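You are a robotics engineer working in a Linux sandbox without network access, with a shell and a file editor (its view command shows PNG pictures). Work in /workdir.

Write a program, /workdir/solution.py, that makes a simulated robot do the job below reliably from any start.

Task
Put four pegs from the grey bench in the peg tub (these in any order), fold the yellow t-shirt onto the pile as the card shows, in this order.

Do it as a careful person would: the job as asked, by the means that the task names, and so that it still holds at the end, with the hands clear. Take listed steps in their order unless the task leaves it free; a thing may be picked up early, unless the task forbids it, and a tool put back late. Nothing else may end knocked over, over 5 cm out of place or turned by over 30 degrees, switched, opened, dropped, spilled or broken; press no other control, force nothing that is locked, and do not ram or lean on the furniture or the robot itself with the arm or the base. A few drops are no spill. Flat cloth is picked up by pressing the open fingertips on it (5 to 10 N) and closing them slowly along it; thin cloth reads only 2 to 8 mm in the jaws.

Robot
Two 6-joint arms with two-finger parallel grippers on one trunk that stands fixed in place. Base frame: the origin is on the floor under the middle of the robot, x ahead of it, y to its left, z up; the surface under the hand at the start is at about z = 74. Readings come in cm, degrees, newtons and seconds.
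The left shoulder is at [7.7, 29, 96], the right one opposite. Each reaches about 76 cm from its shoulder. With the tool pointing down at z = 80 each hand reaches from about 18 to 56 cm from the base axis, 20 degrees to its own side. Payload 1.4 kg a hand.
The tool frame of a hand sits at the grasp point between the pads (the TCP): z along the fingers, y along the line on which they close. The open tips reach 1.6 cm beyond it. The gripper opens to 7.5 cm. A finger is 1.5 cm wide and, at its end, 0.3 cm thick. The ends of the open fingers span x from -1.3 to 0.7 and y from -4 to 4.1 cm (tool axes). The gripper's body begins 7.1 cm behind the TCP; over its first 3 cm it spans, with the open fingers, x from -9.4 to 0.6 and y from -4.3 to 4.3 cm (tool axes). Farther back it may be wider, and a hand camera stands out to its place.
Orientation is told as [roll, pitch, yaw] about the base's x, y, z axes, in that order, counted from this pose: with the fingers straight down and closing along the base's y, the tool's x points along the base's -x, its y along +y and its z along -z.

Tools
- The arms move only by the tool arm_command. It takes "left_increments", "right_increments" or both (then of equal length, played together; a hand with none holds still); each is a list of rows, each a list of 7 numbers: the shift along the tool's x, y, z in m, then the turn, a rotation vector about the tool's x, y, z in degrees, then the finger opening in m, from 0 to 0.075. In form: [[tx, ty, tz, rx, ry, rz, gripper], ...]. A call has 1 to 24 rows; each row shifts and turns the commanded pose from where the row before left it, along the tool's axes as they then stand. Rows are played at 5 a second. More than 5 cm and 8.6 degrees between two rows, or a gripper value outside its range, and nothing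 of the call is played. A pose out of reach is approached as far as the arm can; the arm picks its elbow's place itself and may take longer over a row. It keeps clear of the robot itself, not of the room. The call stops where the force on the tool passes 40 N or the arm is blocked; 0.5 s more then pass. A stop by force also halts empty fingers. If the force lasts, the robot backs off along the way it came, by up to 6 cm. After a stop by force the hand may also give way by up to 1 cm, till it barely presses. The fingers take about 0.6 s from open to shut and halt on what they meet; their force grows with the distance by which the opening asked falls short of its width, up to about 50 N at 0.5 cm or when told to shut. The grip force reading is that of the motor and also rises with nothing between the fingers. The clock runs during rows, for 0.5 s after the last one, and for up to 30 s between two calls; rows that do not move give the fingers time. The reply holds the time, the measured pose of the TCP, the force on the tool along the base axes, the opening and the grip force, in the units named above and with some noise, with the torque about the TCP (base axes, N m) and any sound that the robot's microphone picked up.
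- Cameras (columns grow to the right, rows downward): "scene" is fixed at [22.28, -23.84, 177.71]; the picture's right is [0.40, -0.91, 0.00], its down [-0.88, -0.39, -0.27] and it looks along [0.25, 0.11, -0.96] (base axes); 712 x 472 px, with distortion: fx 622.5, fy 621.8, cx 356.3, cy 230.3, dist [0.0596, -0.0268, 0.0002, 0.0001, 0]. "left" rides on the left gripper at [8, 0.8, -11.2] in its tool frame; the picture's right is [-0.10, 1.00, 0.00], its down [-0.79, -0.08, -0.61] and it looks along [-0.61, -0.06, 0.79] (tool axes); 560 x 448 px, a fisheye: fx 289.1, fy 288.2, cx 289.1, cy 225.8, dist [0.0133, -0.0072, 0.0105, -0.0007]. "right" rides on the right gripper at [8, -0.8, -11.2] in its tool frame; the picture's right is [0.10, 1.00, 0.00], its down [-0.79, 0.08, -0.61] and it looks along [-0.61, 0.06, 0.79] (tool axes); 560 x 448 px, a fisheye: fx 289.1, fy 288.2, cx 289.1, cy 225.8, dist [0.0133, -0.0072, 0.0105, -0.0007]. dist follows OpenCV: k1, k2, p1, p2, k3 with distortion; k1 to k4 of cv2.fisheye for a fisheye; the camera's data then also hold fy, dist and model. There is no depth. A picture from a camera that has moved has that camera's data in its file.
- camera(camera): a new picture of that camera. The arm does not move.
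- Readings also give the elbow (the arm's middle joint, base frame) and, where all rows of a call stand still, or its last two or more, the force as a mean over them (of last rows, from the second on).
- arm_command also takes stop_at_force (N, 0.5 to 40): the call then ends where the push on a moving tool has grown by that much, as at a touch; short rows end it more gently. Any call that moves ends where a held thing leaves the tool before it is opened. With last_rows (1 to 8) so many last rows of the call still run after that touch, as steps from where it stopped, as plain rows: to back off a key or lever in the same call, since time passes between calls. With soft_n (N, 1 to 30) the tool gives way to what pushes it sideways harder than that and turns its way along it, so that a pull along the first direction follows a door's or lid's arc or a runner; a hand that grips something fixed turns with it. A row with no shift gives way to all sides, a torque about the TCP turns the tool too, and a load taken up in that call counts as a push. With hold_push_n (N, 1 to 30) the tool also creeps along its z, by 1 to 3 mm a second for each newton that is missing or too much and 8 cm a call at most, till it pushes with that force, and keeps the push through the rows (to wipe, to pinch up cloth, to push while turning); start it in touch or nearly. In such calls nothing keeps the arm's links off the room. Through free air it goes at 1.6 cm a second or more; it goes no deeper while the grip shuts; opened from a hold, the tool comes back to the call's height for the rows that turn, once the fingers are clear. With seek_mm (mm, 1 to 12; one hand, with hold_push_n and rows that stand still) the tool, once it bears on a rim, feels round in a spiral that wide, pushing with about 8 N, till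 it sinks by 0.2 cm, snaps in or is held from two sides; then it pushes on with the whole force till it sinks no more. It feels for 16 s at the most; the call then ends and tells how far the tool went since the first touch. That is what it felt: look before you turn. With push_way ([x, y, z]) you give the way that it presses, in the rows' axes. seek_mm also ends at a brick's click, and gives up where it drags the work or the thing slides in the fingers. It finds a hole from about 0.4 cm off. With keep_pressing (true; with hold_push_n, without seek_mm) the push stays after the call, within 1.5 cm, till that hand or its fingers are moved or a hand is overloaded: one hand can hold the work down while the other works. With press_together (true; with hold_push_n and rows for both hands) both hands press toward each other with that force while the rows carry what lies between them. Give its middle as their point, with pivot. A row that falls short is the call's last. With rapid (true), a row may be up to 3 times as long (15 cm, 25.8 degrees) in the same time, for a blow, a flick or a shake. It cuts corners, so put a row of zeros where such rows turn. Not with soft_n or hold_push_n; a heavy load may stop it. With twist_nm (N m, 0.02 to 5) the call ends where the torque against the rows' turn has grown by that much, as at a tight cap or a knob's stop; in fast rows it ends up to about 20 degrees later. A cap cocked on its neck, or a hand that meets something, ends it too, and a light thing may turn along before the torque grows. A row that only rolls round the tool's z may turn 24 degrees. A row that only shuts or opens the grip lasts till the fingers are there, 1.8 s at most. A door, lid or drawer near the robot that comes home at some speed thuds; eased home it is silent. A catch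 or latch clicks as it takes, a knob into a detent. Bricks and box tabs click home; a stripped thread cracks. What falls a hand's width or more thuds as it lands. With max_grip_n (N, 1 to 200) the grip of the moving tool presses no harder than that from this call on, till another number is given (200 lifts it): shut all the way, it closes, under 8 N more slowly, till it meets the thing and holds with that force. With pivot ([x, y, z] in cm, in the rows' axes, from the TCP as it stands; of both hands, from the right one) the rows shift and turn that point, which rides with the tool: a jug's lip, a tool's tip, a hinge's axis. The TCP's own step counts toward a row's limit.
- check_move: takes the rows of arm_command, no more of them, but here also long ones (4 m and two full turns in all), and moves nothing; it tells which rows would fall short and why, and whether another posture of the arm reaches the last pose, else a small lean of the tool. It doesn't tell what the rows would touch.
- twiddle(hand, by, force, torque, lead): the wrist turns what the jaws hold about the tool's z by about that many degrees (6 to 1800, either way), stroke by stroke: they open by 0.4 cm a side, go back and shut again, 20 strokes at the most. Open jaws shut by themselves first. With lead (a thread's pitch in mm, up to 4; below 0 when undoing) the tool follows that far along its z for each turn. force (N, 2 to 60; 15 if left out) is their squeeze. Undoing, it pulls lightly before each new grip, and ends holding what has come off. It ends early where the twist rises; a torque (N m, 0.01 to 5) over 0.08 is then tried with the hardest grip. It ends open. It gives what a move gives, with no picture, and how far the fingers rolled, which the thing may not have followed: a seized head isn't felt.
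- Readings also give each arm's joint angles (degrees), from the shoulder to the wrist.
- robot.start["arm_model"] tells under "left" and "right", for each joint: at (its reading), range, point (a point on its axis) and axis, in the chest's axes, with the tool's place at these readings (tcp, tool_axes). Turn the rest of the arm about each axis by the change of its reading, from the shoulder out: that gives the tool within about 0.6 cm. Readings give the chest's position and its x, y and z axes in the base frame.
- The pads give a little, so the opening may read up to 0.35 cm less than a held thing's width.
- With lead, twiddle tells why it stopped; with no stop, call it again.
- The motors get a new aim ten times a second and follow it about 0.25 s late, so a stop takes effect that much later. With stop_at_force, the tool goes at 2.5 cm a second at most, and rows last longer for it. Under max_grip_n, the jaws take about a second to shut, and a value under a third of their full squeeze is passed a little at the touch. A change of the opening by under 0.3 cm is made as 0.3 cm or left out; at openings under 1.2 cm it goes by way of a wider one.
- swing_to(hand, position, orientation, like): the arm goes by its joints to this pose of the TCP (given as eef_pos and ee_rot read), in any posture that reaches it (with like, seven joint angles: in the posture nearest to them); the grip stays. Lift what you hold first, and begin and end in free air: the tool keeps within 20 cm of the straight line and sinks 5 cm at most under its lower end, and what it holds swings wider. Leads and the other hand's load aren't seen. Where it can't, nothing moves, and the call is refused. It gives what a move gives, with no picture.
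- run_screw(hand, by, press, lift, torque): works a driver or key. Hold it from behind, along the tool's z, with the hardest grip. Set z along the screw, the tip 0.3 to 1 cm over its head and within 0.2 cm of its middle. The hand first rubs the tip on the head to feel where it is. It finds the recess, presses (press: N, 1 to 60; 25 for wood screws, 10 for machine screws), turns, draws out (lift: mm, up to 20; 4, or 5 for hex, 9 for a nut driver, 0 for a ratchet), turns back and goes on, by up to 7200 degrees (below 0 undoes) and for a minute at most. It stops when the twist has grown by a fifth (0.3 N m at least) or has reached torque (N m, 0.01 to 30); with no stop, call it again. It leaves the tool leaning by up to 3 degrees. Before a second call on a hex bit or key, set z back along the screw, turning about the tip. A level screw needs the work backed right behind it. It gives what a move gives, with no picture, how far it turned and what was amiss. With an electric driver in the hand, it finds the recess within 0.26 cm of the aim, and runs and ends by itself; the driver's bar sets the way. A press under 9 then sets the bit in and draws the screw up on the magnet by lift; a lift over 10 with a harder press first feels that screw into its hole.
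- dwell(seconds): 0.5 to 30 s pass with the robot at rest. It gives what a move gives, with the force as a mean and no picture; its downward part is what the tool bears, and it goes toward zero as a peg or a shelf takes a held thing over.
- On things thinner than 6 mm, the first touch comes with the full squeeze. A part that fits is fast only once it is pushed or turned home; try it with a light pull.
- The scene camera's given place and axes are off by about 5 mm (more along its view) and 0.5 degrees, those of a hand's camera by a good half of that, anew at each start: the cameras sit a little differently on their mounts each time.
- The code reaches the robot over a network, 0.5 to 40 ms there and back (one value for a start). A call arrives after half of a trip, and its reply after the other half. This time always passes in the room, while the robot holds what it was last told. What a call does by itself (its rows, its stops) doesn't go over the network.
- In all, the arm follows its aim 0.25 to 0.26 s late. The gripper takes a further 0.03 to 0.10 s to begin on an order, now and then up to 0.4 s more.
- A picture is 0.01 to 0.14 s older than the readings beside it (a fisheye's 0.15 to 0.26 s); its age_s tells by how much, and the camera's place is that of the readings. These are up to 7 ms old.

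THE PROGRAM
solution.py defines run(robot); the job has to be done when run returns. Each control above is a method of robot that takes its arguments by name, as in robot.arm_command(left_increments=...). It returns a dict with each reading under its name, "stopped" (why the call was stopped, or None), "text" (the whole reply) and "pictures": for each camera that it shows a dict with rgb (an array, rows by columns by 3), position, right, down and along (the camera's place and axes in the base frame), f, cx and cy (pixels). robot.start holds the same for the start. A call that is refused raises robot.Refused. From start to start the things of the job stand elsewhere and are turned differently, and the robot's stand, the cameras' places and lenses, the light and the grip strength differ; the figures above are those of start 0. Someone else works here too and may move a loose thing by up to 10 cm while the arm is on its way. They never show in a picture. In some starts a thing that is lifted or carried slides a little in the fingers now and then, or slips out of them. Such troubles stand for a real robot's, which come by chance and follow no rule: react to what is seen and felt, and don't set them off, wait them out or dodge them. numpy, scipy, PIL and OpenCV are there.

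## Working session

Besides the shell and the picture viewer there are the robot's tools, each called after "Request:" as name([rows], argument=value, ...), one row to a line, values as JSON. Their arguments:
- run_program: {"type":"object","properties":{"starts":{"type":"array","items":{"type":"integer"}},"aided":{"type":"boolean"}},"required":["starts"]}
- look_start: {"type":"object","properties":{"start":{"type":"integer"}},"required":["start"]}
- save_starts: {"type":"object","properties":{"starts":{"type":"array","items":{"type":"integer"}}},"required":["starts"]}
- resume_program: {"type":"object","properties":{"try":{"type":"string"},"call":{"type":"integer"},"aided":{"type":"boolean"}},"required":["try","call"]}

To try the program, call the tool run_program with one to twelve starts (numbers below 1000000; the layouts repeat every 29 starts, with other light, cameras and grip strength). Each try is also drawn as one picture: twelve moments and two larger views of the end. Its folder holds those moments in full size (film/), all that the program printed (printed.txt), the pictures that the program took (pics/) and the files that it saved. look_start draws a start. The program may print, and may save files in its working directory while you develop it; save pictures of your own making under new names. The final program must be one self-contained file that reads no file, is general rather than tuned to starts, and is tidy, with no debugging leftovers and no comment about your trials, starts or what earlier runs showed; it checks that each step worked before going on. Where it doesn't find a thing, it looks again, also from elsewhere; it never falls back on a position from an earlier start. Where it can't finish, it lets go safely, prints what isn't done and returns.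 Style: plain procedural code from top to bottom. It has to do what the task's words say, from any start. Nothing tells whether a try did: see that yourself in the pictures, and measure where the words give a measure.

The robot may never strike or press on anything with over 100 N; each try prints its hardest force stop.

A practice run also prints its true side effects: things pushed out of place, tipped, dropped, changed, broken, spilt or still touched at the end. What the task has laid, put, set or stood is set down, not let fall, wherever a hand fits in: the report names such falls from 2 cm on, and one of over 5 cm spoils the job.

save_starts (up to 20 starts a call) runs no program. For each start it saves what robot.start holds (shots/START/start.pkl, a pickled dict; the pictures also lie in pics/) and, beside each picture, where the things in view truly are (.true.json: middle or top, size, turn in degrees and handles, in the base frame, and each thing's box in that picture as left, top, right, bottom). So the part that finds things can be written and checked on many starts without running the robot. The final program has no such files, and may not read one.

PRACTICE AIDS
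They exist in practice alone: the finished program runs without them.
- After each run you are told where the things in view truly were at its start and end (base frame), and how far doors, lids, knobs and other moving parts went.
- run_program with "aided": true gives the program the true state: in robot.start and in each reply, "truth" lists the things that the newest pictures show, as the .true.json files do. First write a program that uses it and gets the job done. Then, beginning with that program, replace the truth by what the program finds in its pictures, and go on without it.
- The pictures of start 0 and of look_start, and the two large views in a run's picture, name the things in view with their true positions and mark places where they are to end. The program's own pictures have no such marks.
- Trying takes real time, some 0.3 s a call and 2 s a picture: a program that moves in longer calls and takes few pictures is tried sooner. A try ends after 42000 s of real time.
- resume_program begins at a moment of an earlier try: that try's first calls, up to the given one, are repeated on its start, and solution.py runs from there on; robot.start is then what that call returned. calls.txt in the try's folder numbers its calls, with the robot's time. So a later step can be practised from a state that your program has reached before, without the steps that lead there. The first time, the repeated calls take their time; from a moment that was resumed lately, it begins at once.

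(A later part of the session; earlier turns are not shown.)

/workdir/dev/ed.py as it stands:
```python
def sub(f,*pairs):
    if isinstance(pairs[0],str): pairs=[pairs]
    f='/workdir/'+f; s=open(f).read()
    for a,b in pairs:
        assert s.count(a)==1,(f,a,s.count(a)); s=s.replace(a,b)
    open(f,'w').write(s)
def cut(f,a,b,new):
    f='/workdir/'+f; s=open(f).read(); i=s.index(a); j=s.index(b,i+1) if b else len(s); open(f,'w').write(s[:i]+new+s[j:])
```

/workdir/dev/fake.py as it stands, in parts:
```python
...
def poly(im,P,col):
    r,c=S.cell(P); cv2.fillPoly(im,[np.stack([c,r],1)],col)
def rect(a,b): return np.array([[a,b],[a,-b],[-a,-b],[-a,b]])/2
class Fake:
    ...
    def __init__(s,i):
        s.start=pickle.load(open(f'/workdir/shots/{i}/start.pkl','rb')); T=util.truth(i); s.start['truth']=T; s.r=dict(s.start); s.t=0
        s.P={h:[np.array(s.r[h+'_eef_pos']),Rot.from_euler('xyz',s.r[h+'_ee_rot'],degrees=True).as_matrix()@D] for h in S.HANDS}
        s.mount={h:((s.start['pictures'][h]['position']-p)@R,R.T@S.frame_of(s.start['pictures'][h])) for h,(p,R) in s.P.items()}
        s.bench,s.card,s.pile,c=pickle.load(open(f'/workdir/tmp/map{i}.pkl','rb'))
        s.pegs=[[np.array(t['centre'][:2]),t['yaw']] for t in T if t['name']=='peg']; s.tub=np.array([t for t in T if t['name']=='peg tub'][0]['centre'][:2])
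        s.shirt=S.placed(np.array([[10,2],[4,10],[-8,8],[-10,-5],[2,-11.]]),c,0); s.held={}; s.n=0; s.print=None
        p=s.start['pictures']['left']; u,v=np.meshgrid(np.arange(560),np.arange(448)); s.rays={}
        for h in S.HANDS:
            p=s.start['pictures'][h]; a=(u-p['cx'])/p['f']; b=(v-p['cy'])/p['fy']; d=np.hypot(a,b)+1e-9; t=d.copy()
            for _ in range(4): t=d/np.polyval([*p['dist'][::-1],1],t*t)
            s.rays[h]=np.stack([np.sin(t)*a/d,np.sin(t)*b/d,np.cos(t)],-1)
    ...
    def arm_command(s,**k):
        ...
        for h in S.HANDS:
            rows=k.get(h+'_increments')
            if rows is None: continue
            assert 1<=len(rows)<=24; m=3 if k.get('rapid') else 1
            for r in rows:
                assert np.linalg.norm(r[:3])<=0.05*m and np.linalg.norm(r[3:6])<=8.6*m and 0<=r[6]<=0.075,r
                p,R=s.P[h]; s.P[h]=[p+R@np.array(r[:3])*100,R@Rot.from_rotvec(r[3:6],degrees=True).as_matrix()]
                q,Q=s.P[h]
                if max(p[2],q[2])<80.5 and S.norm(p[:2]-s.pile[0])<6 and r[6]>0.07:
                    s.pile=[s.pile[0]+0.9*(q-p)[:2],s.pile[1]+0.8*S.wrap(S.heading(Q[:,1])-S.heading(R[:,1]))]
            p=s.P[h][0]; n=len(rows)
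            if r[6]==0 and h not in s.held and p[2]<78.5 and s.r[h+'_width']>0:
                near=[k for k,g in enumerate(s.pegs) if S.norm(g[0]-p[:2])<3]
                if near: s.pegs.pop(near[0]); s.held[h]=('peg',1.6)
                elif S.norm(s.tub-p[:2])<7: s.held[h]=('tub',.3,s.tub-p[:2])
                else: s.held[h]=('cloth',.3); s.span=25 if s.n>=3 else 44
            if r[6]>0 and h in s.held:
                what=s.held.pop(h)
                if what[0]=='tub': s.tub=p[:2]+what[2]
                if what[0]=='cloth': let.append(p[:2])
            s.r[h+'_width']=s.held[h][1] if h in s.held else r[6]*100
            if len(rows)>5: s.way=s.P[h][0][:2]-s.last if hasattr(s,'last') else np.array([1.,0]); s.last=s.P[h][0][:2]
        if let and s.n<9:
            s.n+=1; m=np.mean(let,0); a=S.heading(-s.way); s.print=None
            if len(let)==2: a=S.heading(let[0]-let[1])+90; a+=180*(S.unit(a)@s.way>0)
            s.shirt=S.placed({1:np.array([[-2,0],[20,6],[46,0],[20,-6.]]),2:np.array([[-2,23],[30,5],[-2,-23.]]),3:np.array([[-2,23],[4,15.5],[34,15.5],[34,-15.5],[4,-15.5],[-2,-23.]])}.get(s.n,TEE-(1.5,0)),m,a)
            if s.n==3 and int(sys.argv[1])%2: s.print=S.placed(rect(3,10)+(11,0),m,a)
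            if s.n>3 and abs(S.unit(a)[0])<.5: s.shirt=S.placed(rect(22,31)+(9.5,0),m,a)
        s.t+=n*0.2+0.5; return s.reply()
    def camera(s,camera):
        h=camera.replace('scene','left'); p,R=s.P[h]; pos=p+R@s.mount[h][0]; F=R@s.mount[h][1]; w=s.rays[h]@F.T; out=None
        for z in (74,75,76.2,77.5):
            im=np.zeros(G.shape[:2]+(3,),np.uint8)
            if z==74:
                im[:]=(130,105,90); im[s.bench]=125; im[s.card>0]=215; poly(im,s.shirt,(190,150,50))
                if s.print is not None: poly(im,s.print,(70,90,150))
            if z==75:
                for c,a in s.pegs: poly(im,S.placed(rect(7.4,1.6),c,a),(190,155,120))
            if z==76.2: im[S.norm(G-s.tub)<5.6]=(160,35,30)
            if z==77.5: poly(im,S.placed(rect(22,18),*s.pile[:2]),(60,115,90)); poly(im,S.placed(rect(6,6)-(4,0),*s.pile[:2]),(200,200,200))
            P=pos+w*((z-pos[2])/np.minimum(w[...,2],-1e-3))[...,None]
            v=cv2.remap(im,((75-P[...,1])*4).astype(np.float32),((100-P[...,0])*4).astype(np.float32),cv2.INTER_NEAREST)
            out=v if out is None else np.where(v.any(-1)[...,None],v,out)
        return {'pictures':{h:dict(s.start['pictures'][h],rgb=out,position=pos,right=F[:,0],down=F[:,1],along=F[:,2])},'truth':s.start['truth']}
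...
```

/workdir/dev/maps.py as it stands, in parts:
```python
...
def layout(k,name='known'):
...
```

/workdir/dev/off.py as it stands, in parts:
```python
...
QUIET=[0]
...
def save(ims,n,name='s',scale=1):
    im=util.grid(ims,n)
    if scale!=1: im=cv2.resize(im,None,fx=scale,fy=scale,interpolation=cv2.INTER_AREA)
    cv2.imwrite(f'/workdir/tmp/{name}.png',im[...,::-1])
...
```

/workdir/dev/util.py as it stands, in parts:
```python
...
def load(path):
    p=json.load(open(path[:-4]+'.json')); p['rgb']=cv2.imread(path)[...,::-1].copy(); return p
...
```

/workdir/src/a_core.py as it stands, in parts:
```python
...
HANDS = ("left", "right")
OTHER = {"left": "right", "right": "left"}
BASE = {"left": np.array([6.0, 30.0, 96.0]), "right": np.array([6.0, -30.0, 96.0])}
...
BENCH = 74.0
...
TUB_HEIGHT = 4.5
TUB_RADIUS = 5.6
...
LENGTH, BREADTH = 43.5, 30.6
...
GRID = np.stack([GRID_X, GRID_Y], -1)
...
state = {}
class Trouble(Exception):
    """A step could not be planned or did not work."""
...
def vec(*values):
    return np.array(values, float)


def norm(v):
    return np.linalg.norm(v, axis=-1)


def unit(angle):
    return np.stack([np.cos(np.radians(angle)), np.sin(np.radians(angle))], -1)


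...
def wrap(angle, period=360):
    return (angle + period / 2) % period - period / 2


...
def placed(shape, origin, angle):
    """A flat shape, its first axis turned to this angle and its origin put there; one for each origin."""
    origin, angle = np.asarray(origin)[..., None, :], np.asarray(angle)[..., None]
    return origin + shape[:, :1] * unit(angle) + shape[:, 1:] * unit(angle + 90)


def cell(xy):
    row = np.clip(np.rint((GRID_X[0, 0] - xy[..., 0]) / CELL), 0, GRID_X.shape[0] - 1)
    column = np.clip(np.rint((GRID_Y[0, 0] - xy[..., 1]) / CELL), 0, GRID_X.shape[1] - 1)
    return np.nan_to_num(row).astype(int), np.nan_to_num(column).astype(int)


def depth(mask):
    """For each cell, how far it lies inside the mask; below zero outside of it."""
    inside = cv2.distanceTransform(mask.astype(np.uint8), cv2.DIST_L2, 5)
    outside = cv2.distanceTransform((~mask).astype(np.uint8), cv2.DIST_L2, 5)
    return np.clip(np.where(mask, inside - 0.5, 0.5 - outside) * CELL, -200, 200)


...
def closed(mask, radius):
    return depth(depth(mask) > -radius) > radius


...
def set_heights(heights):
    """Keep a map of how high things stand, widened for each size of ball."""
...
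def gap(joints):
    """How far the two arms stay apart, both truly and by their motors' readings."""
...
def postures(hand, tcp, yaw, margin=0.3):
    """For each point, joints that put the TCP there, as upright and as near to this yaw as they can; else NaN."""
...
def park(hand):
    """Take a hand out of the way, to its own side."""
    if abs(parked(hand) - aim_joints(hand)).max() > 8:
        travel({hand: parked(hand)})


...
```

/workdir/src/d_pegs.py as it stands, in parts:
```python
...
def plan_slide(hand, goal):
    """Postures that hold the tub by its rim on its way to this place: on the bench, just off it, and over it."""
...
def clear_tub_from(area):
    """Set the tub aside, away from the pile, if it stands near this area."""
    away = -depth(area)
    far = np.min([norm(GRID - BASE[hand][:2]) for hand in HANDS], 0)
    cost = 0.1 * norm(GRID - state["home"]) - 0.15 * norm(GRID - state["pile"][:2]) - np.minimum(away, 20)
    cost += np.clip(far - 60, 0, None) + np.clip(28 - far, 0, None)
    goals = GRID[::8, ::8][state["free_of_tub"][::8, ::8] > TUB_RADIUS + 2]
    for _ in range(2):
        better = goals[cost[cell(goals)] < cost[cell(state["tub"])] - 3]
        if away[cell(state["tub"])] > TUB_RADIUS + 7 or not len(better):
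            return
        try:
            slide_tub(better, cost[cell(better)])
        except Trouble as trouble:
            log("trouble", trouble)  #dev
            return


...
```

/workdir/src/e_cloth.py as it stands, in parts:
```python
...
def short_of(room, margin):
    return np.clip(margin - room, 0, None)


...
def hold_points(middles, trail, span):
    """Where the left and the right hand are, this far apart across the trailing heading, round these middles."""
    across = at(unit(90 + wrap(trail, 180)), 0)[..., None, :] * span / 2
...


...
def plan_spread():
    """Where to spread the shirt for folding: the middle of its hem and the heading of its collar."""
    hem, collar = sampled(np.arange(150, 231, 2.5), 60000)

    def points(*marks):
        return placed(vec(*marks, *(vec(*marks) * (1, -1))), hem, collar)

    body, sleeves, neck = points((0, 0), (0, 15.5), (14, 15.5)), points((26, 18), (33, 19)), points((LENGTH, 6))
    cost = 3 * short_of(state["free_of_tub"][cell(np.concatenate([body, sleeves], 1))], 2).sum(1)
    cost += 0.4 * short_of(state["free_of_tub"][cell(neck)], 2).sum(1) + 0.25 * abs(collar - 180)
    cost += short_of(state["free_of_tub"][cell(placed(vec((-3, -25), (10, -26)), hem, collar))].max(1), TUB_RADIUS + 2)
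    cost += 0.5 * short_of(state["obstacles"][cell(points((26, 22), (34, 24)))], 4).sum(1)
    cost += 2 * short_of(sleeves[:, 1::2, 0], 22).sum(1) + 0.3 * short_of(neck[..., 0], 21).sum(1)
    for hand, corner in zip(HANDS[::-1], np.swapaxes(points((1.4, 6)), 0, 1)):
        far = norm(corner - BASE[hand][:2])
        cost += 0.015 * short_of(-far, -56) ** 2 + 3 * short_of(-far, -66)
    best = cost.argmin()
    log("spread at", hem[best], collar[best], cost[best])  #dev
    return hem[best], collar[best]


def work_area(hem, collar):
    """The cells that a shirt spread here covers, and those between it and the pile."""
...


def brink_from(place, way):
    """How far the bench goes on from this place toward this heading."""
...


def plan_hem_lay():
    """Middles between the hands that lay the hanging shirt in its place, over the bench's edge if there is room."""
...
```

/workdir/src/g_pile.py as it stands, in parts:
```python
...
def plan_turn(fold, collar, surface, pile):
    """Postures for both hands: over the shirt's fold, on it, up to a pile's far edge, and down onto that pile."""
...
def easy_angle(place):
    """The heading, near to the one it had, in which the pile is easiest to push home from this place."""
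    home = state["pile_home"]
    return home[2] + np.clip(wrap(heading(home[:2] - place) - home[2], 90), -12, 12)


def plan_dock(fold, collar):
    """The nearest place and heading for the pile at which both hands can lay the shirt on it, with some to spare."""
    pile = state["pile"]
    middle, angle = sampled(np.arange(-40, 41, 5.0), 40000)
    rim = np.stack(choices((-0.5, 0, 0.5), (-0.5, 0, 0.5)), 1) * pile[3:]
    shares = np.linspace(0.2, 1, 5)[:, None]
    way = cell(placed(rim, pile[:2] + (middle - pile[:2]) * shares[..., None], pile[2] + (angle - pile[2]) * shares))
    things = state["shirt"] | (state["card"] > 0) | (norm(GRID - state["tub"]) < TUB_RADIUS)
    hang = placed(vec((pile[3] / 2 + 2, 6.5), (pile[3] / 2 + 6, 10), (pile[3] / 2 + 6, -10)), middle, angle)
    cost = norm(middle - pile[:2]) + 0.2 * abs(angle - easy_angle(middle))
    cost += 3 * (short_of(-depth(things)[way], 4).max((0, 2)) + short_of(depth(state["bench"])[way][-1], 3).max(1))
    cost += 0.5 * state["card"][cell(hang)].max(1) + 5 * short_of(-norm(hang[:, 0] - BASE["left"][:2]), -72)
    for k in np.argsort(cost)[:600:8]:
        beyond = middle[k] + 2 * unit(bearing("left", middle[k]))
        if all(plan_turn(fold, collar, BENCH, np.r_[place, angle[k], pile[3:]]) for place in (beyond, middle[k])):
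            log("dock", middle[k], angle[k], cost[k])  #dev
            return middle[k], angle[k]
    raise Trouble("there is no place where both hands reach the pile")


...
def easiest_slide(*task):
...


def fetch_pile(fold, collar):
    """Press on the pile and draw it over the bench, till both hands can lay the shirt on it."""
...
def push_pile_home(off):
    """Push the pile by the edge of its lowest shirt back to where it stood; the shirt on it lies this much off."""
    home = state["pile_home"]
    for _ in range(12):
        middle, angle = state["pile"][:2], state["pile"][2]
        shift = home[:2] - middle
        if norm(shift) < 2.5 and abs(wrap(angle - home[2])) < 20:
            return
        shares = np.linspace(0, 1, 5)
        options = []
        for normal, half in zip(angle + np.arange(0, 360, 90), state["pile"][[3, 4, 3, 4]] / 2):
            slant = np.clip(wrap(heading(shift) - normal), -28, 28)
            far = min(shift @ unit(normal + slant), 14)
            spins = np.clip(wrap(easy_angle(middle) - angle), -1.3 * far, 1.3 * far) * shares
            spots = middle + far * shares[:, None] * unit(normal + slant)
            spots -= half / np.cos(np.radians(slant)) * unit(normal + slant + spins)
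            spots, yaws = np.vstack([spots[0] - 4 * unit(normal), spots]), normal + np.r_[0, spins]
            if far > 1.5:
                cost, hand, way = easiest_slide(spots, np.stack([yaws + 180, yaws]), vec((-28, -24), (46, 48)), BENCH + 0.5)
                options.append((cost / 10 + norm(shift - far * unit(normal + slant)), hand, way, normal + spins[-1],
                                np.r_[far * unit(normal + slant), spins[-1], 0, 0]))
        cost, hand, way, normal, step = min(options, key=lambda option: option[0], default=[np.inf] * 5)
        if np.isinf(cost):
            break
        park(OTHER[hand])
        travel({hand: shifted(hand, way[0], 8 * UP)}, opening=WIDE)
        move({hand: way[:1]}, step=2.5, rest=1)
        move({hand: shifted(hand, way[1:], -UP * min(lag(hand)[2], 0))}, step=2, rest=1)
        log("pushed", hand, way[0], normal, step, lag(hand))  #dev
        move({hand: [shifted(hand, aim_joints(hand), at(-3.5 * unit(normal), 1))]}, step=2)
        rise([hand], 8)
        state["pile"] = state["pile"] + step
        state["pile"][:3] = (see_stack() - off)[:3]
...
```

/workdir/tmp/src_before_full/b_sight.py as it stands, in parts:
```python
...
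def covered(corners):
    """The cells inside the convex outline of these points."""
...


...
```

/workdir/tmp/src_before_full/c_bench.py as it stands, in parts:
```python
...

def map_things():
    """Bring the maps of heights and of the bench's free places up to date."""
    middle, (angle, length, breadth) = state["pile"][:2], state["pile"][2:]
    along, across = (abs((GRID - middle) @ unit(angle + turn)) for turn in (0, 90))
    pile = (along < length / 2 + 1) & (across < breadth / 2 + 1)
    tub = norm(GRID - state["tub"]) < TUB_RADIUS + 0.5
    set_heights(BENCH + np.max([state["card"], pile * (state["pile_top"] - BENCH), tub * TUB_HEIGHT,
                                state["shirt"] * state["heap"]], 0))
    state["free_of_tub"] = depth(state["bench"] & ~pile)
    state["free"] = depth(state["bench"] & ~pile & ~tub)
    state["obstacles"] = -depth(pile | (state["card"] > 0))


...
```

```bash
cd /workdir; python3 - <<'E'
import re
p='dev/fake.py'; s=open(p).read()
s=s.replace("else: s.held[h]=('cloth',.3); s.span=25 if s.n>=3 else 44","else: s.held[h]=('cloth',.3); s.span=25 if s.n>=3 else 44; s.from_[h]=p[:2].copy()")
s=s.replace("s.held={}; s.n=0;","s.held={}; s.from_={}; s.mask=None; s.on=None; s.n=0;")
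s=s.replace("p[2]<78.5 and s.r[h+'_width']>0:","p[2]<81 and s.r[h+'_width']>0:")
s=s.replace("if what[0]=='cloth': let.append(p[:2])","if what[0]=='cloth': let.append(p[:2]); took.append(s.from_[h])")
s=s.replace("        let=[]\n","        let=[]; took=[]\n")
s=s.replace("        if let and s.n<9:\n","""        if let and s.mask is not None:
            a,b=np.mean(took,0),np.mean(let,0)
            if S.norm(b-s.pile[0])<12 and len(let)==2: s.on=(0.8,-0.5); s.mask[:]=False
            else:
                u=(b-a)/S.norm(b-a); m=(a+b)/2+u*(1.2 if len(let)==1 else 0); d=(G-m)@u
                part=s.mask&(d<0)&(abs((G-a)@np.array([-u[1],u[0]]))<17)
                s.mask=S.closed((s.mask&~part)|part[S.cell(G-2*d[...,None]*u)],1)
        elif let:
""")
s=s.replace("            if s.n>3 and abs(S.unit(a)[0])<.5:","""            if s.n>3 and len(let)==2:
                im=np.zeros(G.shape[:2],np.uint8); poly(im,s.shirt,1); s.mask=im>0
            if s.n>3 and abs(S.unit(a)[0])<.5:""")
s=s.replace("im[s.card>0]=215; poly(im,s.shirt,(190,150,50))","im[s.card>0]=215\n                if s.mask is None: poly(im,s.shirt,(190,150,50))\n                else: im[s.mask]=(190,150,50)")
s=s.replace("for z in (74,75,76.2,77.5):","for z in (74,75,76.2,77.5,79):")
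s=s.replace("            P=pos+w*","            if z==79 and s.on: poly(im,S.placed(rect(22,18)+s.on,*s.pile[:2]),(190,150,50))\n            P=pos+w*")
s=s.replace("S.norm(p[:2]-s.pile[0])<6 and r[6]>0.07:","S.norm(p[:2]-s.pile[0])<(13 if s.on else 6) and r[6]>0.07 and q[2]<p[2]+.5:")
s=s.replace("{1:np.array([[-2,0],[20,6],[46,0],[20,-6.]]),2:np.array([[-2,23],[30,5],[-2,-23.]]),3:np.array([[-2,23],[4,15.5],[34,15.5],[34,-15.5],[4,-15.5],[-2,-23.]])}.get(s.n,TEE-(1.5,0)),m,a)","{1:np.array([[-2,0],[20,6],[46,0],[20,-6.]]),3:np.array([[-2,23],[4,15.5],[34,15.5],[34,-15.5],[4,-15.5],[-2,-23.]])}.get(s.n,TEE-(1.5,0)),m,a)")
s=s.replace("s.n+=1; m=","s.n+=1+(s.n==1); m=")
s=s.replace("if s.n==3 and int(sys.argv[1])%2:","if 0:")
open(p,'w').write(s)
E
cd dev;  (timeout 550 python3 fake.py 12) 2>&1 | tail -20 & (timeout 550 python3 fake.py 0) 2>&1 | tail -20; wait; cd ..; grep -v -E "shifts|press|shut|span" tmp/f0/log.txt | tail -50 | cut -c1-250; grep -v -E "shifts|press|shut|span" tmp/f12/log.txt | tail -40 | cut -c1-200
```

```text
Stopped, as the pile is not back in its place. Not done: put the pile and the tub back.
0 566
Stopped, as the pile is not back in its place. Not done: put the pile and the tub back.
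12 627
258:287/41 face up False 5.2 True
270:300/41 taut 25.2 True
297:347/44 seen 4 area 1332 0.2 80.5
297:347/44 flat [] 0
297:347/44 checkpoint flat
297:347/44 flap right 1 2.5 15.3 8.0 10.1 0 19.0
322:381/45 seen 5 area 1176 0.2 80.5
322:381/46 edges [[-15.8,-15.5,-15.5,-15.5,-15.2,-22.0,-18.8],[7.8,7.8,7.8,8.2,19.2,23.8,4.8]]
322:381/46 flap left 1 32 23.9 7.2 28.8 45 32.0
346:413/47 seen 6 area 945 0.2 80.5
346:413/47 edges [[-15.5,-15.2,-15.5,-15.2,-18.5,-22.2,-18.2],[8.2,8.5,8.2,6.8,6.2,6.2,5.8]]
346:413/47 flap left -1 2.5 15.2 8.0 10.0 0 18.5
366:435/48 seen 7 area 777 0.2 80.5
366:435/48 edges [[-7.8,-7.8,-8.0,-7.8,-18.5,-22.5,-18.2],[8.2,8.0,7.8,6.2,6.2,6.0,5.8]]
366:435/48 first 6.2
366:435/49 flap left -1 32 22.8 8.7 23.7 45 11.7
390:465/50 seen 8 area 591 0.2 80.5
390:465/50 edges [[-7.8,-7.8,-8.0,-7.8,-8.0,-8.2,-7.5],[8.5,8.2,8.2,6.8,6.2,6.0,5.8]]
390:465/50 checkpoint sides
390:465/50 hem fold [-7.0,6.4] [[63.1,10.0],[62.9,-3.4]] 2.5 True True
410:496/51 seen 9 area 296 0.2 80.5
410:496/51 packet [44.5,4.7] 175.4 16.0 [[-7.5,-7.8,-8.0,-8.0,-8.2,-8.8,-6.8,-0.0],[6.8,7.8,7.8,7.8,8.0,7.8,-6.8,0.0]] [[4.8,0.0,0.0,0.0,4.5],[18.5,18.0,18.5,18.0,17.2]]
410:496/51 checkpoint hem
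410:496/54 dock [45.2,-27.2] 5.0 45.9
414:505/54 dragged right [63.3,-67.6] [-5.7,12.8] [-0.0,-0.0,1.0]
418:508/54 pile [58.3,-56.6] 1.2 22.4 18.5
418:508/54 slid ('t-sh', [53.1, -33.8, 76.2], None, 80.5, [[62.0, -27.2, 75.0], [43.9, -24.8, 74.5], [43.3, -39.2, 75.5], [56.7, -42.6, 75.7]])
421:513/54 dragged right [58.3,-56.6] [-5.7,12.8] [-0.0,-0.0,1.0]
425:516/55 pile [53.6,-45.4] 4.6 22.3 18.6
425:516/55 slid ('t-sh', [53.1, -33.8, 76.2], None, 80.5, [[62.0, -27.2, 75.0], [43.9, -24.8, 74.5], [43.3, -39.2, 75.5], [56.7, -42.6, 75.7]])
428:520/55 dragged right [53.6,-45.4] [-5.9,12.7] [-0.0,0.0,1.0]
432:523/55 pile [48.5,-33.8] 4.8 22.5 18.5
432:523/55 slid ('t-sh', [53.1, -33.8, 76.2], None, 80.5, [[62.0, -27.2, 75.0], [43.9, -24.8, 74.5], [43.3, -39.2, 75.5], [56.7, -42.6, 75.7]])
435:527/56 dragged right [48.5,-33.8] [-3.5,7.2] [-0.0,-0.0,1.0]
439:530/56 pile [45.1,-27.4] 5.2 22.6 18.3
439:530/56 slid ('t-sh', [53.1, -33.8, 76.2], None, 80.5, [[62.0, -27.2, 75.0], [43.9, -24.8, 74.5], [43.3, -39.2, 75.5], [56.7, -42.6, 75.7]])
439:530/57 checkpoint docked
451:552/57 laid [-0.0,0.0,-0.0] [0.0,0.0,0.0] 0.3 0.3
461:566/58 seen 10 area 406 0.2 80.5
461:566/58 stack ('t-sh', [53.1, -33.8, 76.2], None, 80.5, [[62.0, -27.2, 75.0], [43.9, -24.8, 74.5], [43.3, -39.2, 75.5], [56.7, -42.6, 75.7]])
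461:566/58 off [0.8,-0.4,0.0,-0.1,0.2]
461:566/58 checkpoint pile
461:566/58 Traceback (most recent call last):
  File "/workdir/solution.py", line 1897, in run
    push_pile_home(off)
    ~~~~~~~~~~~~~~^^^^^
  File "/workdir/solution.py", line 1870, in push_pile_home
    raise Trouble("the pile is not back in its place")
sol.Trouble: the pile is not back in its place

310:378/45 checkpoint flat
310:378/45 flap right 1 2.5 15.5 8.0 10.4 0 21.7
339:420/47 seen 5 area 1312 0.2 80.5
339:420/47 edges [[-15.5,-15.5,-15.5,-15.5,-18.8,-23.0,-18.8],[7.8,7.8,7.8,8.2,18.8,22.5,18.8]]
339:420/47 flap right 1 32 23.2 7.2 27.5 45 25.9
360:448/49 seen 6 area 1045 0.2 80.5
360:448/49 edges [[-15.2,-15.2,-15.2,-15.2,-18.5,-22.5,-18.5],[8.0,8.0,8.0,6.8,6.8,6.8,6.8]]
360:448/49 flap left -1 2.5 15.2 8.0 10.0 0 20.1
389:490/51 seen 7 area 898 0.2 80.5
389:490/51 edges [[-8.0,-8.0,-8.0,-8.0,-18.5,-22.5,-18.5],[8.2,8.2,8.2,7.2,6.8,6.8,6.8]]
389:490/51 first 7.0
389:490/51 flap left -1 32 23.0 8.5 24.4 45 18.1
418:534/54 seen 8 area 672 0.2 80.5
418:534/54 edges [[-8.0,-8.0,-8.0,-8.0,-8.0,-8.0,-8.0],[8.2,8.2,8.2,7.0,6.8,6.8,6.8]]
418:534/54 checkpoint sides
418:534/54 hem fold [-7.0,6.5] [[66.6,7.8],[66.6,-5.7]] 0.0 True True
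438:568/55 seen 9 area 362 0.2 80.5
438:568/55 packet [46.8,1.3] 179.9 16.8 [[-8.2,-8.5,-8.5,-8.8,-8.8,-9.0,-9.0,-6.2],[7.2,8.2,8.2,8.0,8.0,7.8,7.8,-3.0]] [[0.0,0.0,-0.2,0.0,3.8],[21.0,22.0,21.0,21.5,20.0]]
438:568/55 checkpoint hem
438:568/59 dock [50.5,-29.2] 25.0 33.7
441:577/59 dragged right [56.8,-56.6] [-3.1,13.6] [0.0,-0.0,1.0]
445:582/59 pile [54.1,-44.1] 1.3 22.5 18.5
445:582/59 slid ('t-sh', [53.2, -33.0, 76.2], None, 80.5, [[64.2, -31.2, 75.0], [49.2, -20.7, 74.5], [42.0, -33.3, 75.5], [52.4, -42.4, 75.6]])
448:587/59 dragged right [54.1,-44.1] [-3.3,13.6] [-0.0,0.0,1.0]
452:590/60 pile [51.1,-31.9] 17.2 22.5 18.5
452:590/60 slid ('t-sh', [53.2, -33.0, 76.2], None, 80.5, [[64.2, -31.2, 75.0], [49.2, -20.7, 74.5], [42.0, -33.3, 75.5], [52.4, -42.4, 75.6]])
452:590/60 checkpoint docked
464:612/61 laid [-0.0,-0.0,0.0] [0.0,0.0,0.0] 0.3 0.3
475:627/61 seen 10 area 403 0.2 80.5
475:627/61 stack ('t-sh', [53.2, -33.0, 76.2], None, 80.5, [[64.2, -31.2, 75.0], [49.2, -20.7, 74.5], [42.0, -33.3, 75.5], [52.4, -42.4, 75.6]])
475:627/61 off [1.0,-0.2,0.0,-0.1,-0.0]
475:627/61 checkpoint pile
475:627/61 Traceback (most recent call last):
  File "/workdir/solution.py", line 1897, in run
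    push_pile_home(off)
    ~~~~~~~~~~~~~~^^^^^
  File "/workdir/solution.py", line 1870, in push_pile_home
    raise Trouble("the pile is not back in its place")
sol.Trouble: the pile is not back in its place
```

```bash
cd /workdir; cat dev/ed.py; cat > dev/r3.py <<'E'
from maps import *
import off
QUIET[0]=1
ims=[]
for f in glob.glob('/workdir/tmp/r2_*.pkl'): print(f, os.path.getmtime(f))
D={}
for f in sorted(glob.glob('/workdir/tmp/r2_*.pkl'),key=os.path.getmtime): D.update(pickle.load(open(f,'rb')))
save([D[int(k)] for k in sys.argv[1:]],4,scale=.62)
E
cd dev; python3 r3.py 1 3 7 9 10 21 22 0 15 4 16 27
```

```text
def sub(f,*pairs):
    if isinstance(pairs[0],str): pairs=[pairs]
    f='/workdir/'+f; s=open(f).read()
    for a,b in pairs:
        assert s.count(a)==1,(f,a,s.count(a)); s=s.replace(a,b)
    open(f,'w').write(s)
def cut(f,a,b,new):
    f='/workdir/'+f; s=open(f).read(); i=s.index(a); j=s.index(b,i+1) if b else len(s); open(f,'w').write(s[:i]+new+s[j:])
/workdir/tmp/r2_14.pkl 1798602052.4028642
/workdir/tmp/r2_0.pkl 1798602062.4028647Traceback (most recent call last):
  File "/workdir/dev/r3.py", line 8, in <module>
    save([D[int(k)] for k in sys.argv[1:]],4,scale=.62)
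          ~^^^^^^^^
KeyError: 4
```

View /workdir/tmp/s.png

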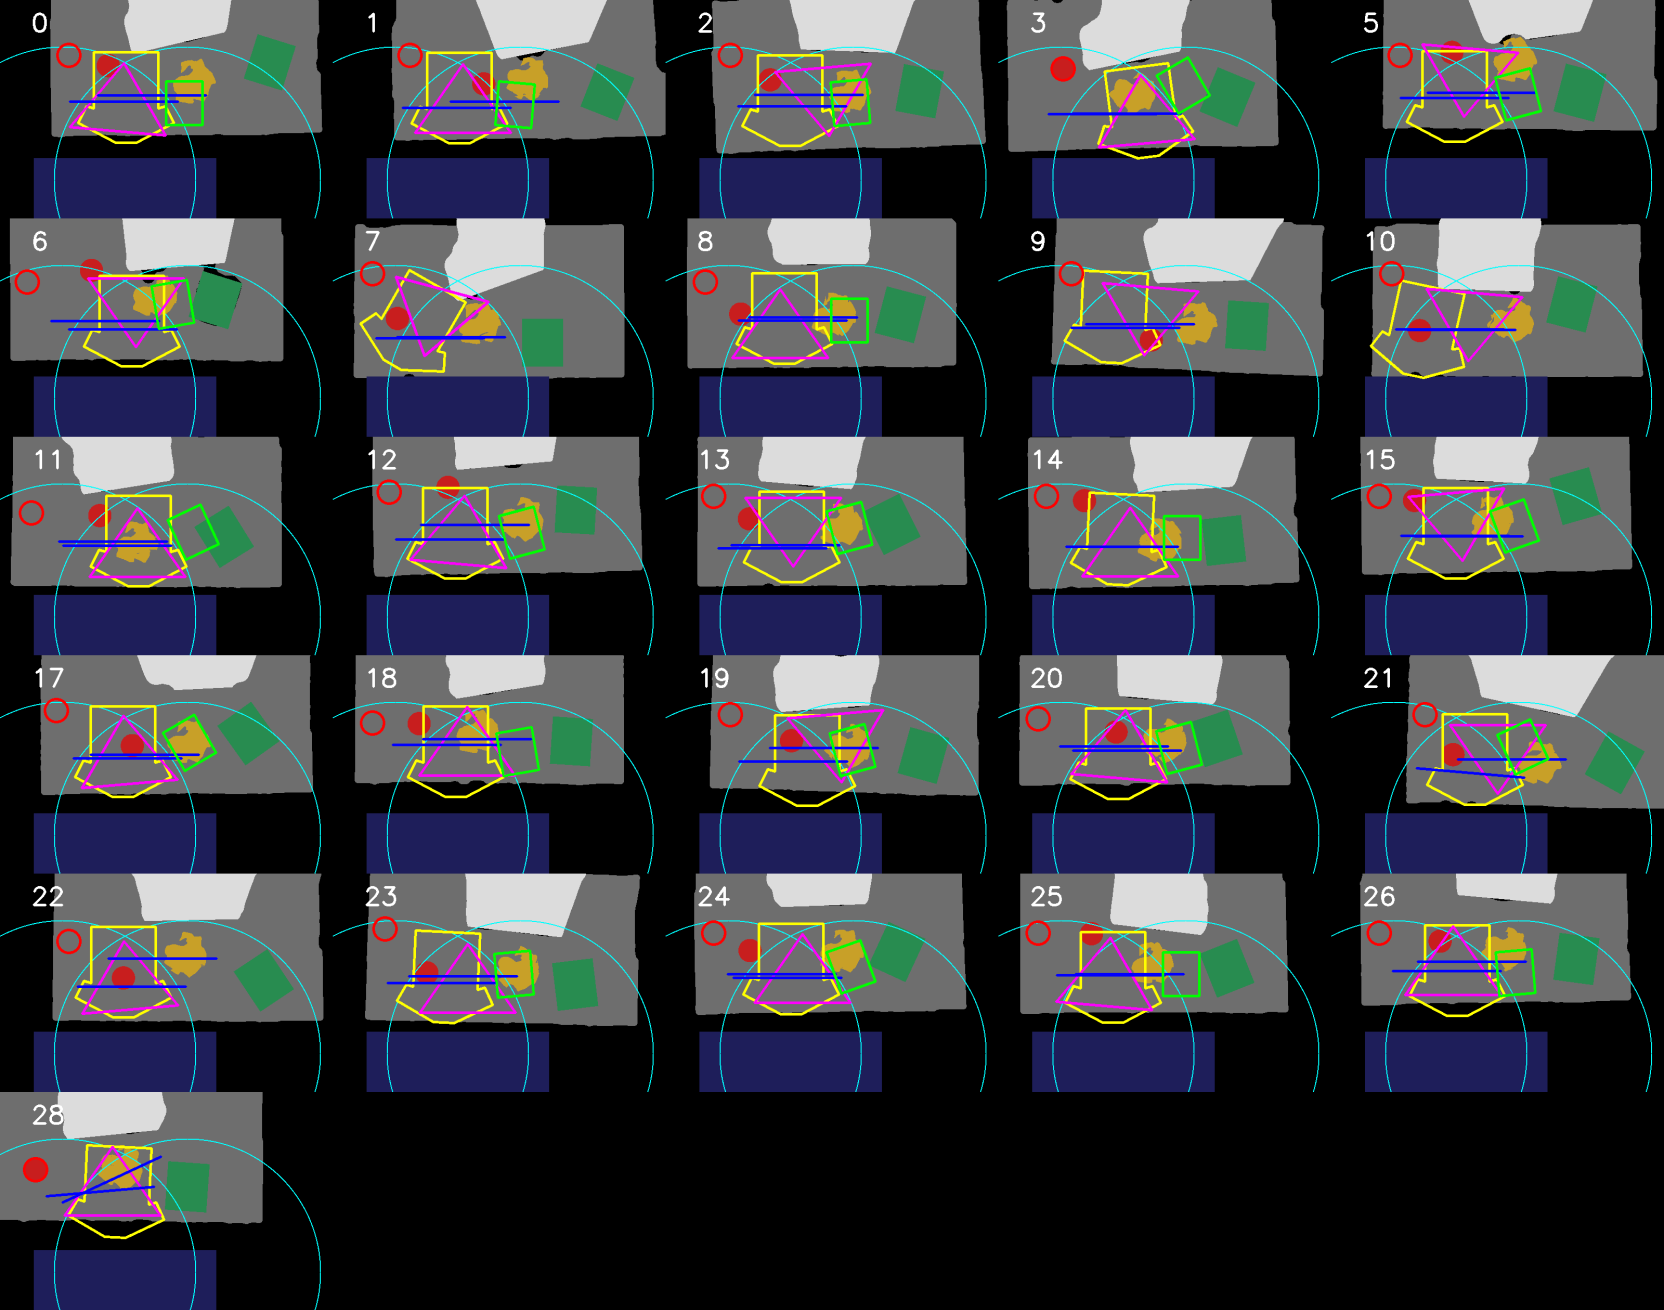

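```bash
cd /workdir; cat > dev/r4.py <<'E'
from maps import *
import off
QUIET[0]=1
def slide(goals,costs):
    room = np.minimum(state["free_of_tub"], -depth(state["shirt"]))[cell(np.linspace(state["tub"], goals, 12, axis=1))]
    clear = room.min(1) > min(room[0, 0], TUB_RADIUS + 1) - 1
    options = [(costs[k] + 0.1 * far, hand, goals[k]) for k in np.flatnonzero(clear) for hand in HANDS for far in [max(norm(place - BASE[hand][:2]) for place in (goals[k], state["tub"]))] if far < 71]
    for _, hand, goal in sorted(options, key=lambda option: option[0])[:40]:
        if plan_slide(hand, goal) is not None: state['tub']=goal; map_things(); return
    raise Trouble('no way')
off.slide_tub=slide
def prep(k):
    layout(k); state['pile_home']=state['pile'].copy()
    state['spread']=hem,collar=plan_spread(); clear_tub_from(work_area(hem,collar)); state['heap']=0; map_things(); return hem,collar
if __name__=='__main__':
  np.set_printoptions(precision=1,suppress=True,linewidth=200)
  for k in map(int,sys.argv[1:]):
    hem,collar=prep(k)
    m,tr=plan_hem_lay(); P=hold_points(m,tr,26)
    print(k,hem,collar,state['tub'])
    for h in HANDS:
        for mg in (0.3,-.7):
            J=postures(h,P[h],0*P[h][:,0]+wrap(tr,180),mg); print(h,mg,P[h][-1],norm(P[h][-1,:2]-BASE[h][:2]).round(),np.isnan(J[:,0])*1)
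    draw=np.clip(max(24.5-(hem+38.4*unit(collar))[0], LENGTH-4-brink_from(hem,collar)),0,9)
    fold=hem+(20-draw)*unit(collar); state['shirt']=covered(placed(rect(22,19)+(11,0),fold,collar)); print('fold',fold)
    for a in (-20,0,20,40):
        print(a); 
        for x in range(62,30,-4): print(x,''.join('#' if plan_turn(fold,collar,BENCH,np.r_[x,y,a,21,17.3]) else '.' for y in range(-4,-42,-4)))
E
cd dev; python3 r4.py 1 9 & python3 r4.py 21 22 > /workdir/tmp/o2; wait; cat /workdir/tmp/o2
```

```text
1 [67.2 -0.8] 180.0 [66. 23.]
left 0.3 [65.8 12.2 76.3] 62.0 [0 0 0 0 0 0 1]
left -0.7 [65.8 12.2 76.3] 62.0 [0 0 0 0 0 0 1]
right 0.3 [ 65.8 -13.8  76.3] 62.0 [0 0 0 0 0 0 0]
right -0.7 [ 65.8 -13.8  76.3] 62.0 [0 0 0 0 0 0 0]
fold [47.2 -0.7]
-20
62 #.........
58 ###.......
54 ####......
50 ######....
46 #####.....
42 #####.....
38 ..........
34 ..........
0
62 #.........
58 #####.....
54 ######....
50 #######...
46 ########..
42 #####.....
38 ..........
34 ..........
20
62 ..........
58 #######...
54 ########..
50 ########..
46 #######...
42 ..........
38 ..........
34 ..........
40
62 ..........
58 ..........
54 #####.....
50 ####......
46 ###.......
42 ..........
38 ..........
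34 ..........
9 [66.8  3.8] 177.5 [66. 25.]
left 0.3 [65.8 16.8 76.3] 61.0 [0 0 0 0 0 0 0 1]
left -0.7 [65.8 16.8 76.3] 61.0 [0 0 0 0 0 0 0 1]
right 0.3 [64.7 -9.2 76.3] 62.0 [0 0 0 0 0 0 0 1]
right -0.7 [64.7 -9.2 76.3] 62.0 [0 0 0 0 0 0 0 0]
fold [46.8  4.6]
-20
62 ..........
58 ###.......
54 ####......
50 ######....
46 ######....
42 ...###....
38 ..........
34 ..........
0
62 ..........
58 #.........
54 ######....
50 #######...
46 #######...
42 #.........
38 ..........
34 ..........
20
62 ..........
58 ..........
54 ####......
50 ####......
46 ###.......
42 ##........
38 ..........
34 ..........
40
62 ..........
58 ..........
54 ..........
50 ..........
46 ..........
42 ..........
38 ..........
34 ..........
21 [64.2 -9. ] 180.0 [64. 15.]
left 0.3 [62.8  4.  76.3] 62.0 [0 0 0 0 0 0 0 1]
left -0.7 [62.8  4.  76.3] 62.0 [0 0 0 0 0 0 0 1]
right 0.3 [ 62.8 -22.   76.3] 57.0 [1 0 0 0 0 0 0 0]
right -0.7 [ 62.8 -22.   76.3] 57.0 [1 0 0 0 0 0 0 0]
fold [44.2 -9. ]
-20
62 #.........
58 ###.......
54 ####......
50 ######....
46 #######...
42 ....#.....
38 ..........
34 ..........
0
62 ###.......
58 #####.....
54 ######....
50 #######...
46 ########..
42 #########.
38 ..........
34 ..........
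20
62 ######....
58 #######...
54 ########..
50 #########.
46 ########..
42 #####.....
38 ..........
34 ..........
40
62 ..........
58 ######....
54 #######...
50 #######...
46 ####......
42 ..........
38 ..........
34 ..........
22 [67.   0.8] 180.0 [60. 27.]
left 0.3 [65.5 13.8 76.3] 62.0 [0 0 0 0 0 0 0 0]
left -0.7 [65.5 13.8 76.3] 62.0 [0 0 0 0 0 0 0 0]
right 0.3 [ 65.5 -12.2  76.3] 62.0 [0 0 0 0 0 0 0 0]
right -0.7 [ 65.5 -12.2  76.3] 62.0 [0 0 0 0 0 0 0 0]
fold [47.   0.8]
-20
62 #.........
58 ###.......
54 ####......
50 ######....
46 ######....
42 #####.....
38 ..........
34 ..........
0
62 ###.......
58 #####.....
54 ######....
50 #######...
46 ########..
42 #########.
38 ..........
34 ..........
20
62 ######....
58 #######...
54 ########..
50 #########.
46 ########..
42 ####......
38 ..........
34 ..........
40
62 ..........
58 #.####....
54 #######...
50 ######....
46 ####......
42 ..........
38 ..........
34 ..........
```

```bash
cd /workdir; python3 - <<'E'
import sys; sys.path.insert(0,'dev')
from ed import *
sub('src/c_bench.py',('''def map_things():
    """Bring the maps of heights and of the bench's free places up to date."""''','''def map_things(clothes=1):
    """Bring the maps of heights, with or without the clothes, and of the bench's free places up to date."""'''),
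('''    set_heights(BENCH + np.max([state["card"], pile * (state["pile_top"] - BENCH), tub * TUB_HEIGHT,
                                state["shirt"] * state["heap"]], 0))''','''    set_heights(BENCH + np.max([state["card"], tub * TUB_HEIGHT, clothes * pile * (state["pile_top"] - BENCH),
                                clothes * state["shirt"] * state["heap"]], 0))'''))
sub('src/e_cloth.py','vec((-3, -25), (10, -26))','vec((-3, -27), (10, -28))')
sub('src/d_pegs.py','goals = GRID[::8, ::8][state["free_of_tub"][::8, ::8] > TUB_RADIUS + 2]','goals = GRID[::4, ::4][state["free_of_tub"][::4, ::4] > TUB_RADIUS + 1.5]')
cut('src/g_pile.py','    cost += 0.5 * state["card"][cell(hang)]','        beyond = middle','''    cost += 0.5 * state["card"][cell(hang)].max(1) + 5 * short_of(-norm(hang[:, 0] - BASE["left"][:2]), -73)
    cost += 3 * short_of(middle[:, 0], 44 + 0.15 * abs(angle))
    for _ in range(50):
        k = cost.argmin()
''')
sub('src/g_pile.py',('''            return middle[k], angle[k]
''','''            return middle[k], angle[k]
        cost[(norm(middle - middle[k]) < 3) & (abs(angle - angle[k]) < 12)] = np.inf
'''),('''        options = []
        for normal''','''        options = []
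        map_things(clothes=0)
        for normal'''),('''                cost, hand, way = easiest_slide(spots, np.stack([yaws + 180, yaws]), vec((-28, -24), (46, 48)), BENCH + 0.5)
''','''                leans = np.stack([np.linspace(-22, -43, 8), np.linspace(46, 60, 8)])
                cost, hand, way = easiest_slide(spots, np.stack([yaws + 180, yaws]), leans, BENCH + 0.5)
'''),('''        if np.isinf(cost):
            break
        park(OTHER[hand])''','''        map_things()
        if np.isinf(cost):
            break
        park(OTHER[hand])'''),
('''    home = state["pile_home"]
    for _ in range(12):''','''    home = state["pile_home"]
    state["heap"] = 8
    for _ in range(12):'''))
E
cat > dev/r5.py <<'E'
from r4 import *
np.set_printoptions(precision=1,suppress=True,linewidth=200)
class Done(Exception): pass
OUT=[]
def nop(*a,**k): pass
for n in ('park','travel','move','press','rise','tell'): setattr(off,n,nop)
off.lag=lambda h:np.zeros(3)
rl=off.log
def lg(*a):
    global last
    if a[0]=='dragged': last=state['pile']+np.r_[a[3]*.9,0,0,0]; last[2]+=np.clip(wrap(G[1]-last[2]),-16,16); OUT.append('D'+a[1][0])
    if a[0]=='pushed': OUT.append(f'P{a[1][0]}{a[3]:.0f}:{norm(a[4][:2]):.0f}')
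    if a[0]=='dock': G[:]=a[1],a[2]; OUT.append(f'dock{a[1].round()}{a[2]}')
G=[0,0]; off.log=lg
off.seek=lambda *a:last
def ss():
    state['shirt']=covered(placed(rect(22,18),state['pile'][:2],state['pile'][2])); return state['pile'].copy()
off.see_stack=ss
for k in map(int,sys.argv[1:]):
    t=time.time(); OUT[:]=[k]
    try:
        hem,collar=prep(k); m,tr=plan_hem_lay(); P=hold_points(m,tr,26)
        OUT+=[hem.round(),state['tub'].round(),'lay',gap({h:postures(h,P[h],0*P[h][:,0]+wrap(tr,180),-.7) for h in HANDS}).min().round(),'home',state['pile'][:3].round()]
        draw=np.clip(max(24.5-(hem+38.4*unit(collar))[0], LENGTH-4-brink_from(hem,collar)),0,9)
        fold=hem+(20-draw)*unit(collar); state['shirt']=covered(placed(rect(22,19)+(11,0),fold,collar))
        fetch_pile(fold,collar); ss(); push_pile_home(np.zeros(5)); OUT.append((state['pile']-state['pile_home'])[:3].round())
    except Trouble as e: OUT+=[e,state['pile'][:3].round()]
    print(*OUT,round(time.time()-t),flush=True)
E
cd dev; python3 r5.py 0 1 2 3 5 6 7 8 9 10 11 12 13 & python3 r5.py 14 15 17 18 19 20 21 22 23 24 25 26 28 > /workdir/tmp/o2; wait; cat /workdir/tmp/o2
```

```text
0 [68. -0.] [66. 28.] lay 10.0 home [ 63. -70. -17.] dock[ 50. -32.]25.0 Dr Dr Dr Pr277:14 Pr-5:14 Pr-12:5 Pr-14:2 the pile is not back in its place [ 74. -56. -14.] 5
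1 [65. -2.] [66. 24.] lay 8.0 home [ 48. -72. -22.] dock[ 46. -30.]5.0 Dr Dr Dr Pr260:14 Pr260:14 Pr260:10 [-0.  0. 12.] 4
2 [66.  0.] [66. 30.] lay 8.0 home [ 49. -62. -11.] dock[ 47. -30.]10.0 Dr Dr Dr Pr271:14 Pr271:14 Pr271:4 [ 0.  0. 12.] 5
3 [60. -6.] [59. 29.] lay 10.0 home [ 46. -50. -22.] dock[ 46. -32.]15.0 Dr Dr Pr261:14 Pr260:4 [ 0.  0. 12.] 4
5 [68.  0.] [66. 28.] lay 10.0 home [ 48. -60. -15.] dock[ 46. -29.]5.0 Dr Dr Pr267:14 Pr267:11 [ 0.  0. 12.] 3
6 [65. -3.] [63. 48.] lay 9.0 home [ 53. -43. -17.] dock[ 52. -23.]10.0 Dr Dr Pr265:14 Pr265:6 [ 0.  0. 12.] 4
7 [60. 10.] [65. 42.] lay 4.0 home [ 33. -41.   0.] there is no place where both hands reach the pile [ 33. -41.   0.] 16
8 [66.  3.] [58. 42.] lay 10.0 home [ 46. -53. -15.] dock[ 47. -26.]0.0 Dr Dr Pr267:14 Pr267:11 [ 0.  0. 12.] 5
9 [64. -0.] [66. 26.] lay 8.0 home [ 41. -59.  -4.] dock[ 45. -28.]0.0 Dr Dr Dr Pr263:14 Pr263:14 Pr263:3 [ 0.  0. -3.] 5
10 [56.  2.] [66. 33.] lay 10.0 home [ 51. -56. -15.] dock[ 43. -31.]5.0 Dr Dr Pr267:14 Pr267:11 [ 0.  0. 12.] 4
11 [64. -6.] [55. 47.] lay 11.0 home [ 45. -48.  32.] dock[ 47. -32.]20.0 Dr Pr290:13 [  0.  -0. -12.] 3
12 [68.  1.] [66. 34.] lay 10.0 home [ 57. -57.  -3.] dock[ 46. -29.]10.0 Dr Dr Pr279:14 Pr279:11 [ 0.  0. 12.] 6
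13 [66. -0.] [64. 37.] lay 11.0 home [ 50. -49.  27.] dock[ 47. -30.]15.0 Dr Pr285:13 [  0.   0. -12.] 4
14 [65.  1.] [65. 38.] lay 9.0 home [ 43. -48.   7.] dock[ 44. -30.]0.0 Dr Dr Pr268:14 Pr268:4 [ 0.  0. -9.] 4
15 [68.  0.] [65. 38.] lay 10.0 home [ 64. -57.  16.] dock[ 50. -29.]25.0 Dr Dr Dr Pr297:14 Pr297:14 Pr297:4 [ 0.  0. 11.] 5
17 [68.  1.] [66. 33.] lay 9.0 home [ 55. -59.  36.] dock[ 52. -30.]25.0 Dr Dr Pr294:14 Pr294:11 [  0.   0. -12.] 5
18 [68.  1.] [59. 42.] lay 9.0 home [ 51. -55.  -4.] dock[ 46. -30.]10.0 Dr Dr Pr278:14 Pr278:11 [ 0.  0. 12.] 5
19 [64. -8.] [59. 31.] lay 11.0 home [ 44. -64. -16.] dock[ 45. -31.]10.0 Dr Dr Dr Pr266:14 Pr266:14 Pr266:5 [ 0.  0. 12.] 5
20 [67.  2.] [54. 43.] lay 9.0 home [ 53. -45.  19.] dock[ 47. -30.]20.0 Dr Pr290:13 [0. 0. 2.] 4
21 [ 64. -11.] [64. 16.] lay 12.0 home [ 41. -76. -29.] dock[ 47. -32.]20.0 Dr Dr Dr Dr dock[ 50. -17.]-15.0 Dr Dr there is no place where both hands reach the pile [ 50. -17. -12.] 26
22 [67. -4.] [66. 27.] lay 11.0 home [ 41. -67.  34.] dock[ 46. -31.]10.0 Dr Dr Dr Pr292:14 Pr292:14 Pr292:8 [  0.  -0. -12.] 6
23 [64.  5.] [65. 36.] lay 11.0 home [ 39. -56.   7.] dock[ 44. -27.]-5.0 Dr Dr Pr265:14 Pr265:11 [  0.   0. -12.] 5
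24 [68. -0.] [59. 39.] lay 10.0 home [ 55. -51. -25.] dock[ 49. -32.]25.0 Dr Dr Pr259:14 Pr257:6 [-0. -0. 12.] 4
25 [64.  5.] [64. 42.] lay 9.0 home [ 47. -50.  22.] dock[ 46. -24.]10.0 Dr Dr dock[ 48. -13.]10.0 Dr dock[52. -1.]-10.0 Dr there is no place where both hands reach the pile [52. -2. -6.] 30
26 [68. -0.] [64. 38.] lay 9.0 home [ 52. -58.  -8.] dock[ 47. -31.]15.0 Dr Dr Pr274:14 Pr274:11 [ 0.  0. 12.] 3
28 [66.  3.] [55. 43.] lay 10.0 home [ 47. -30.  -4.] [0. 0. 0.] 1
```

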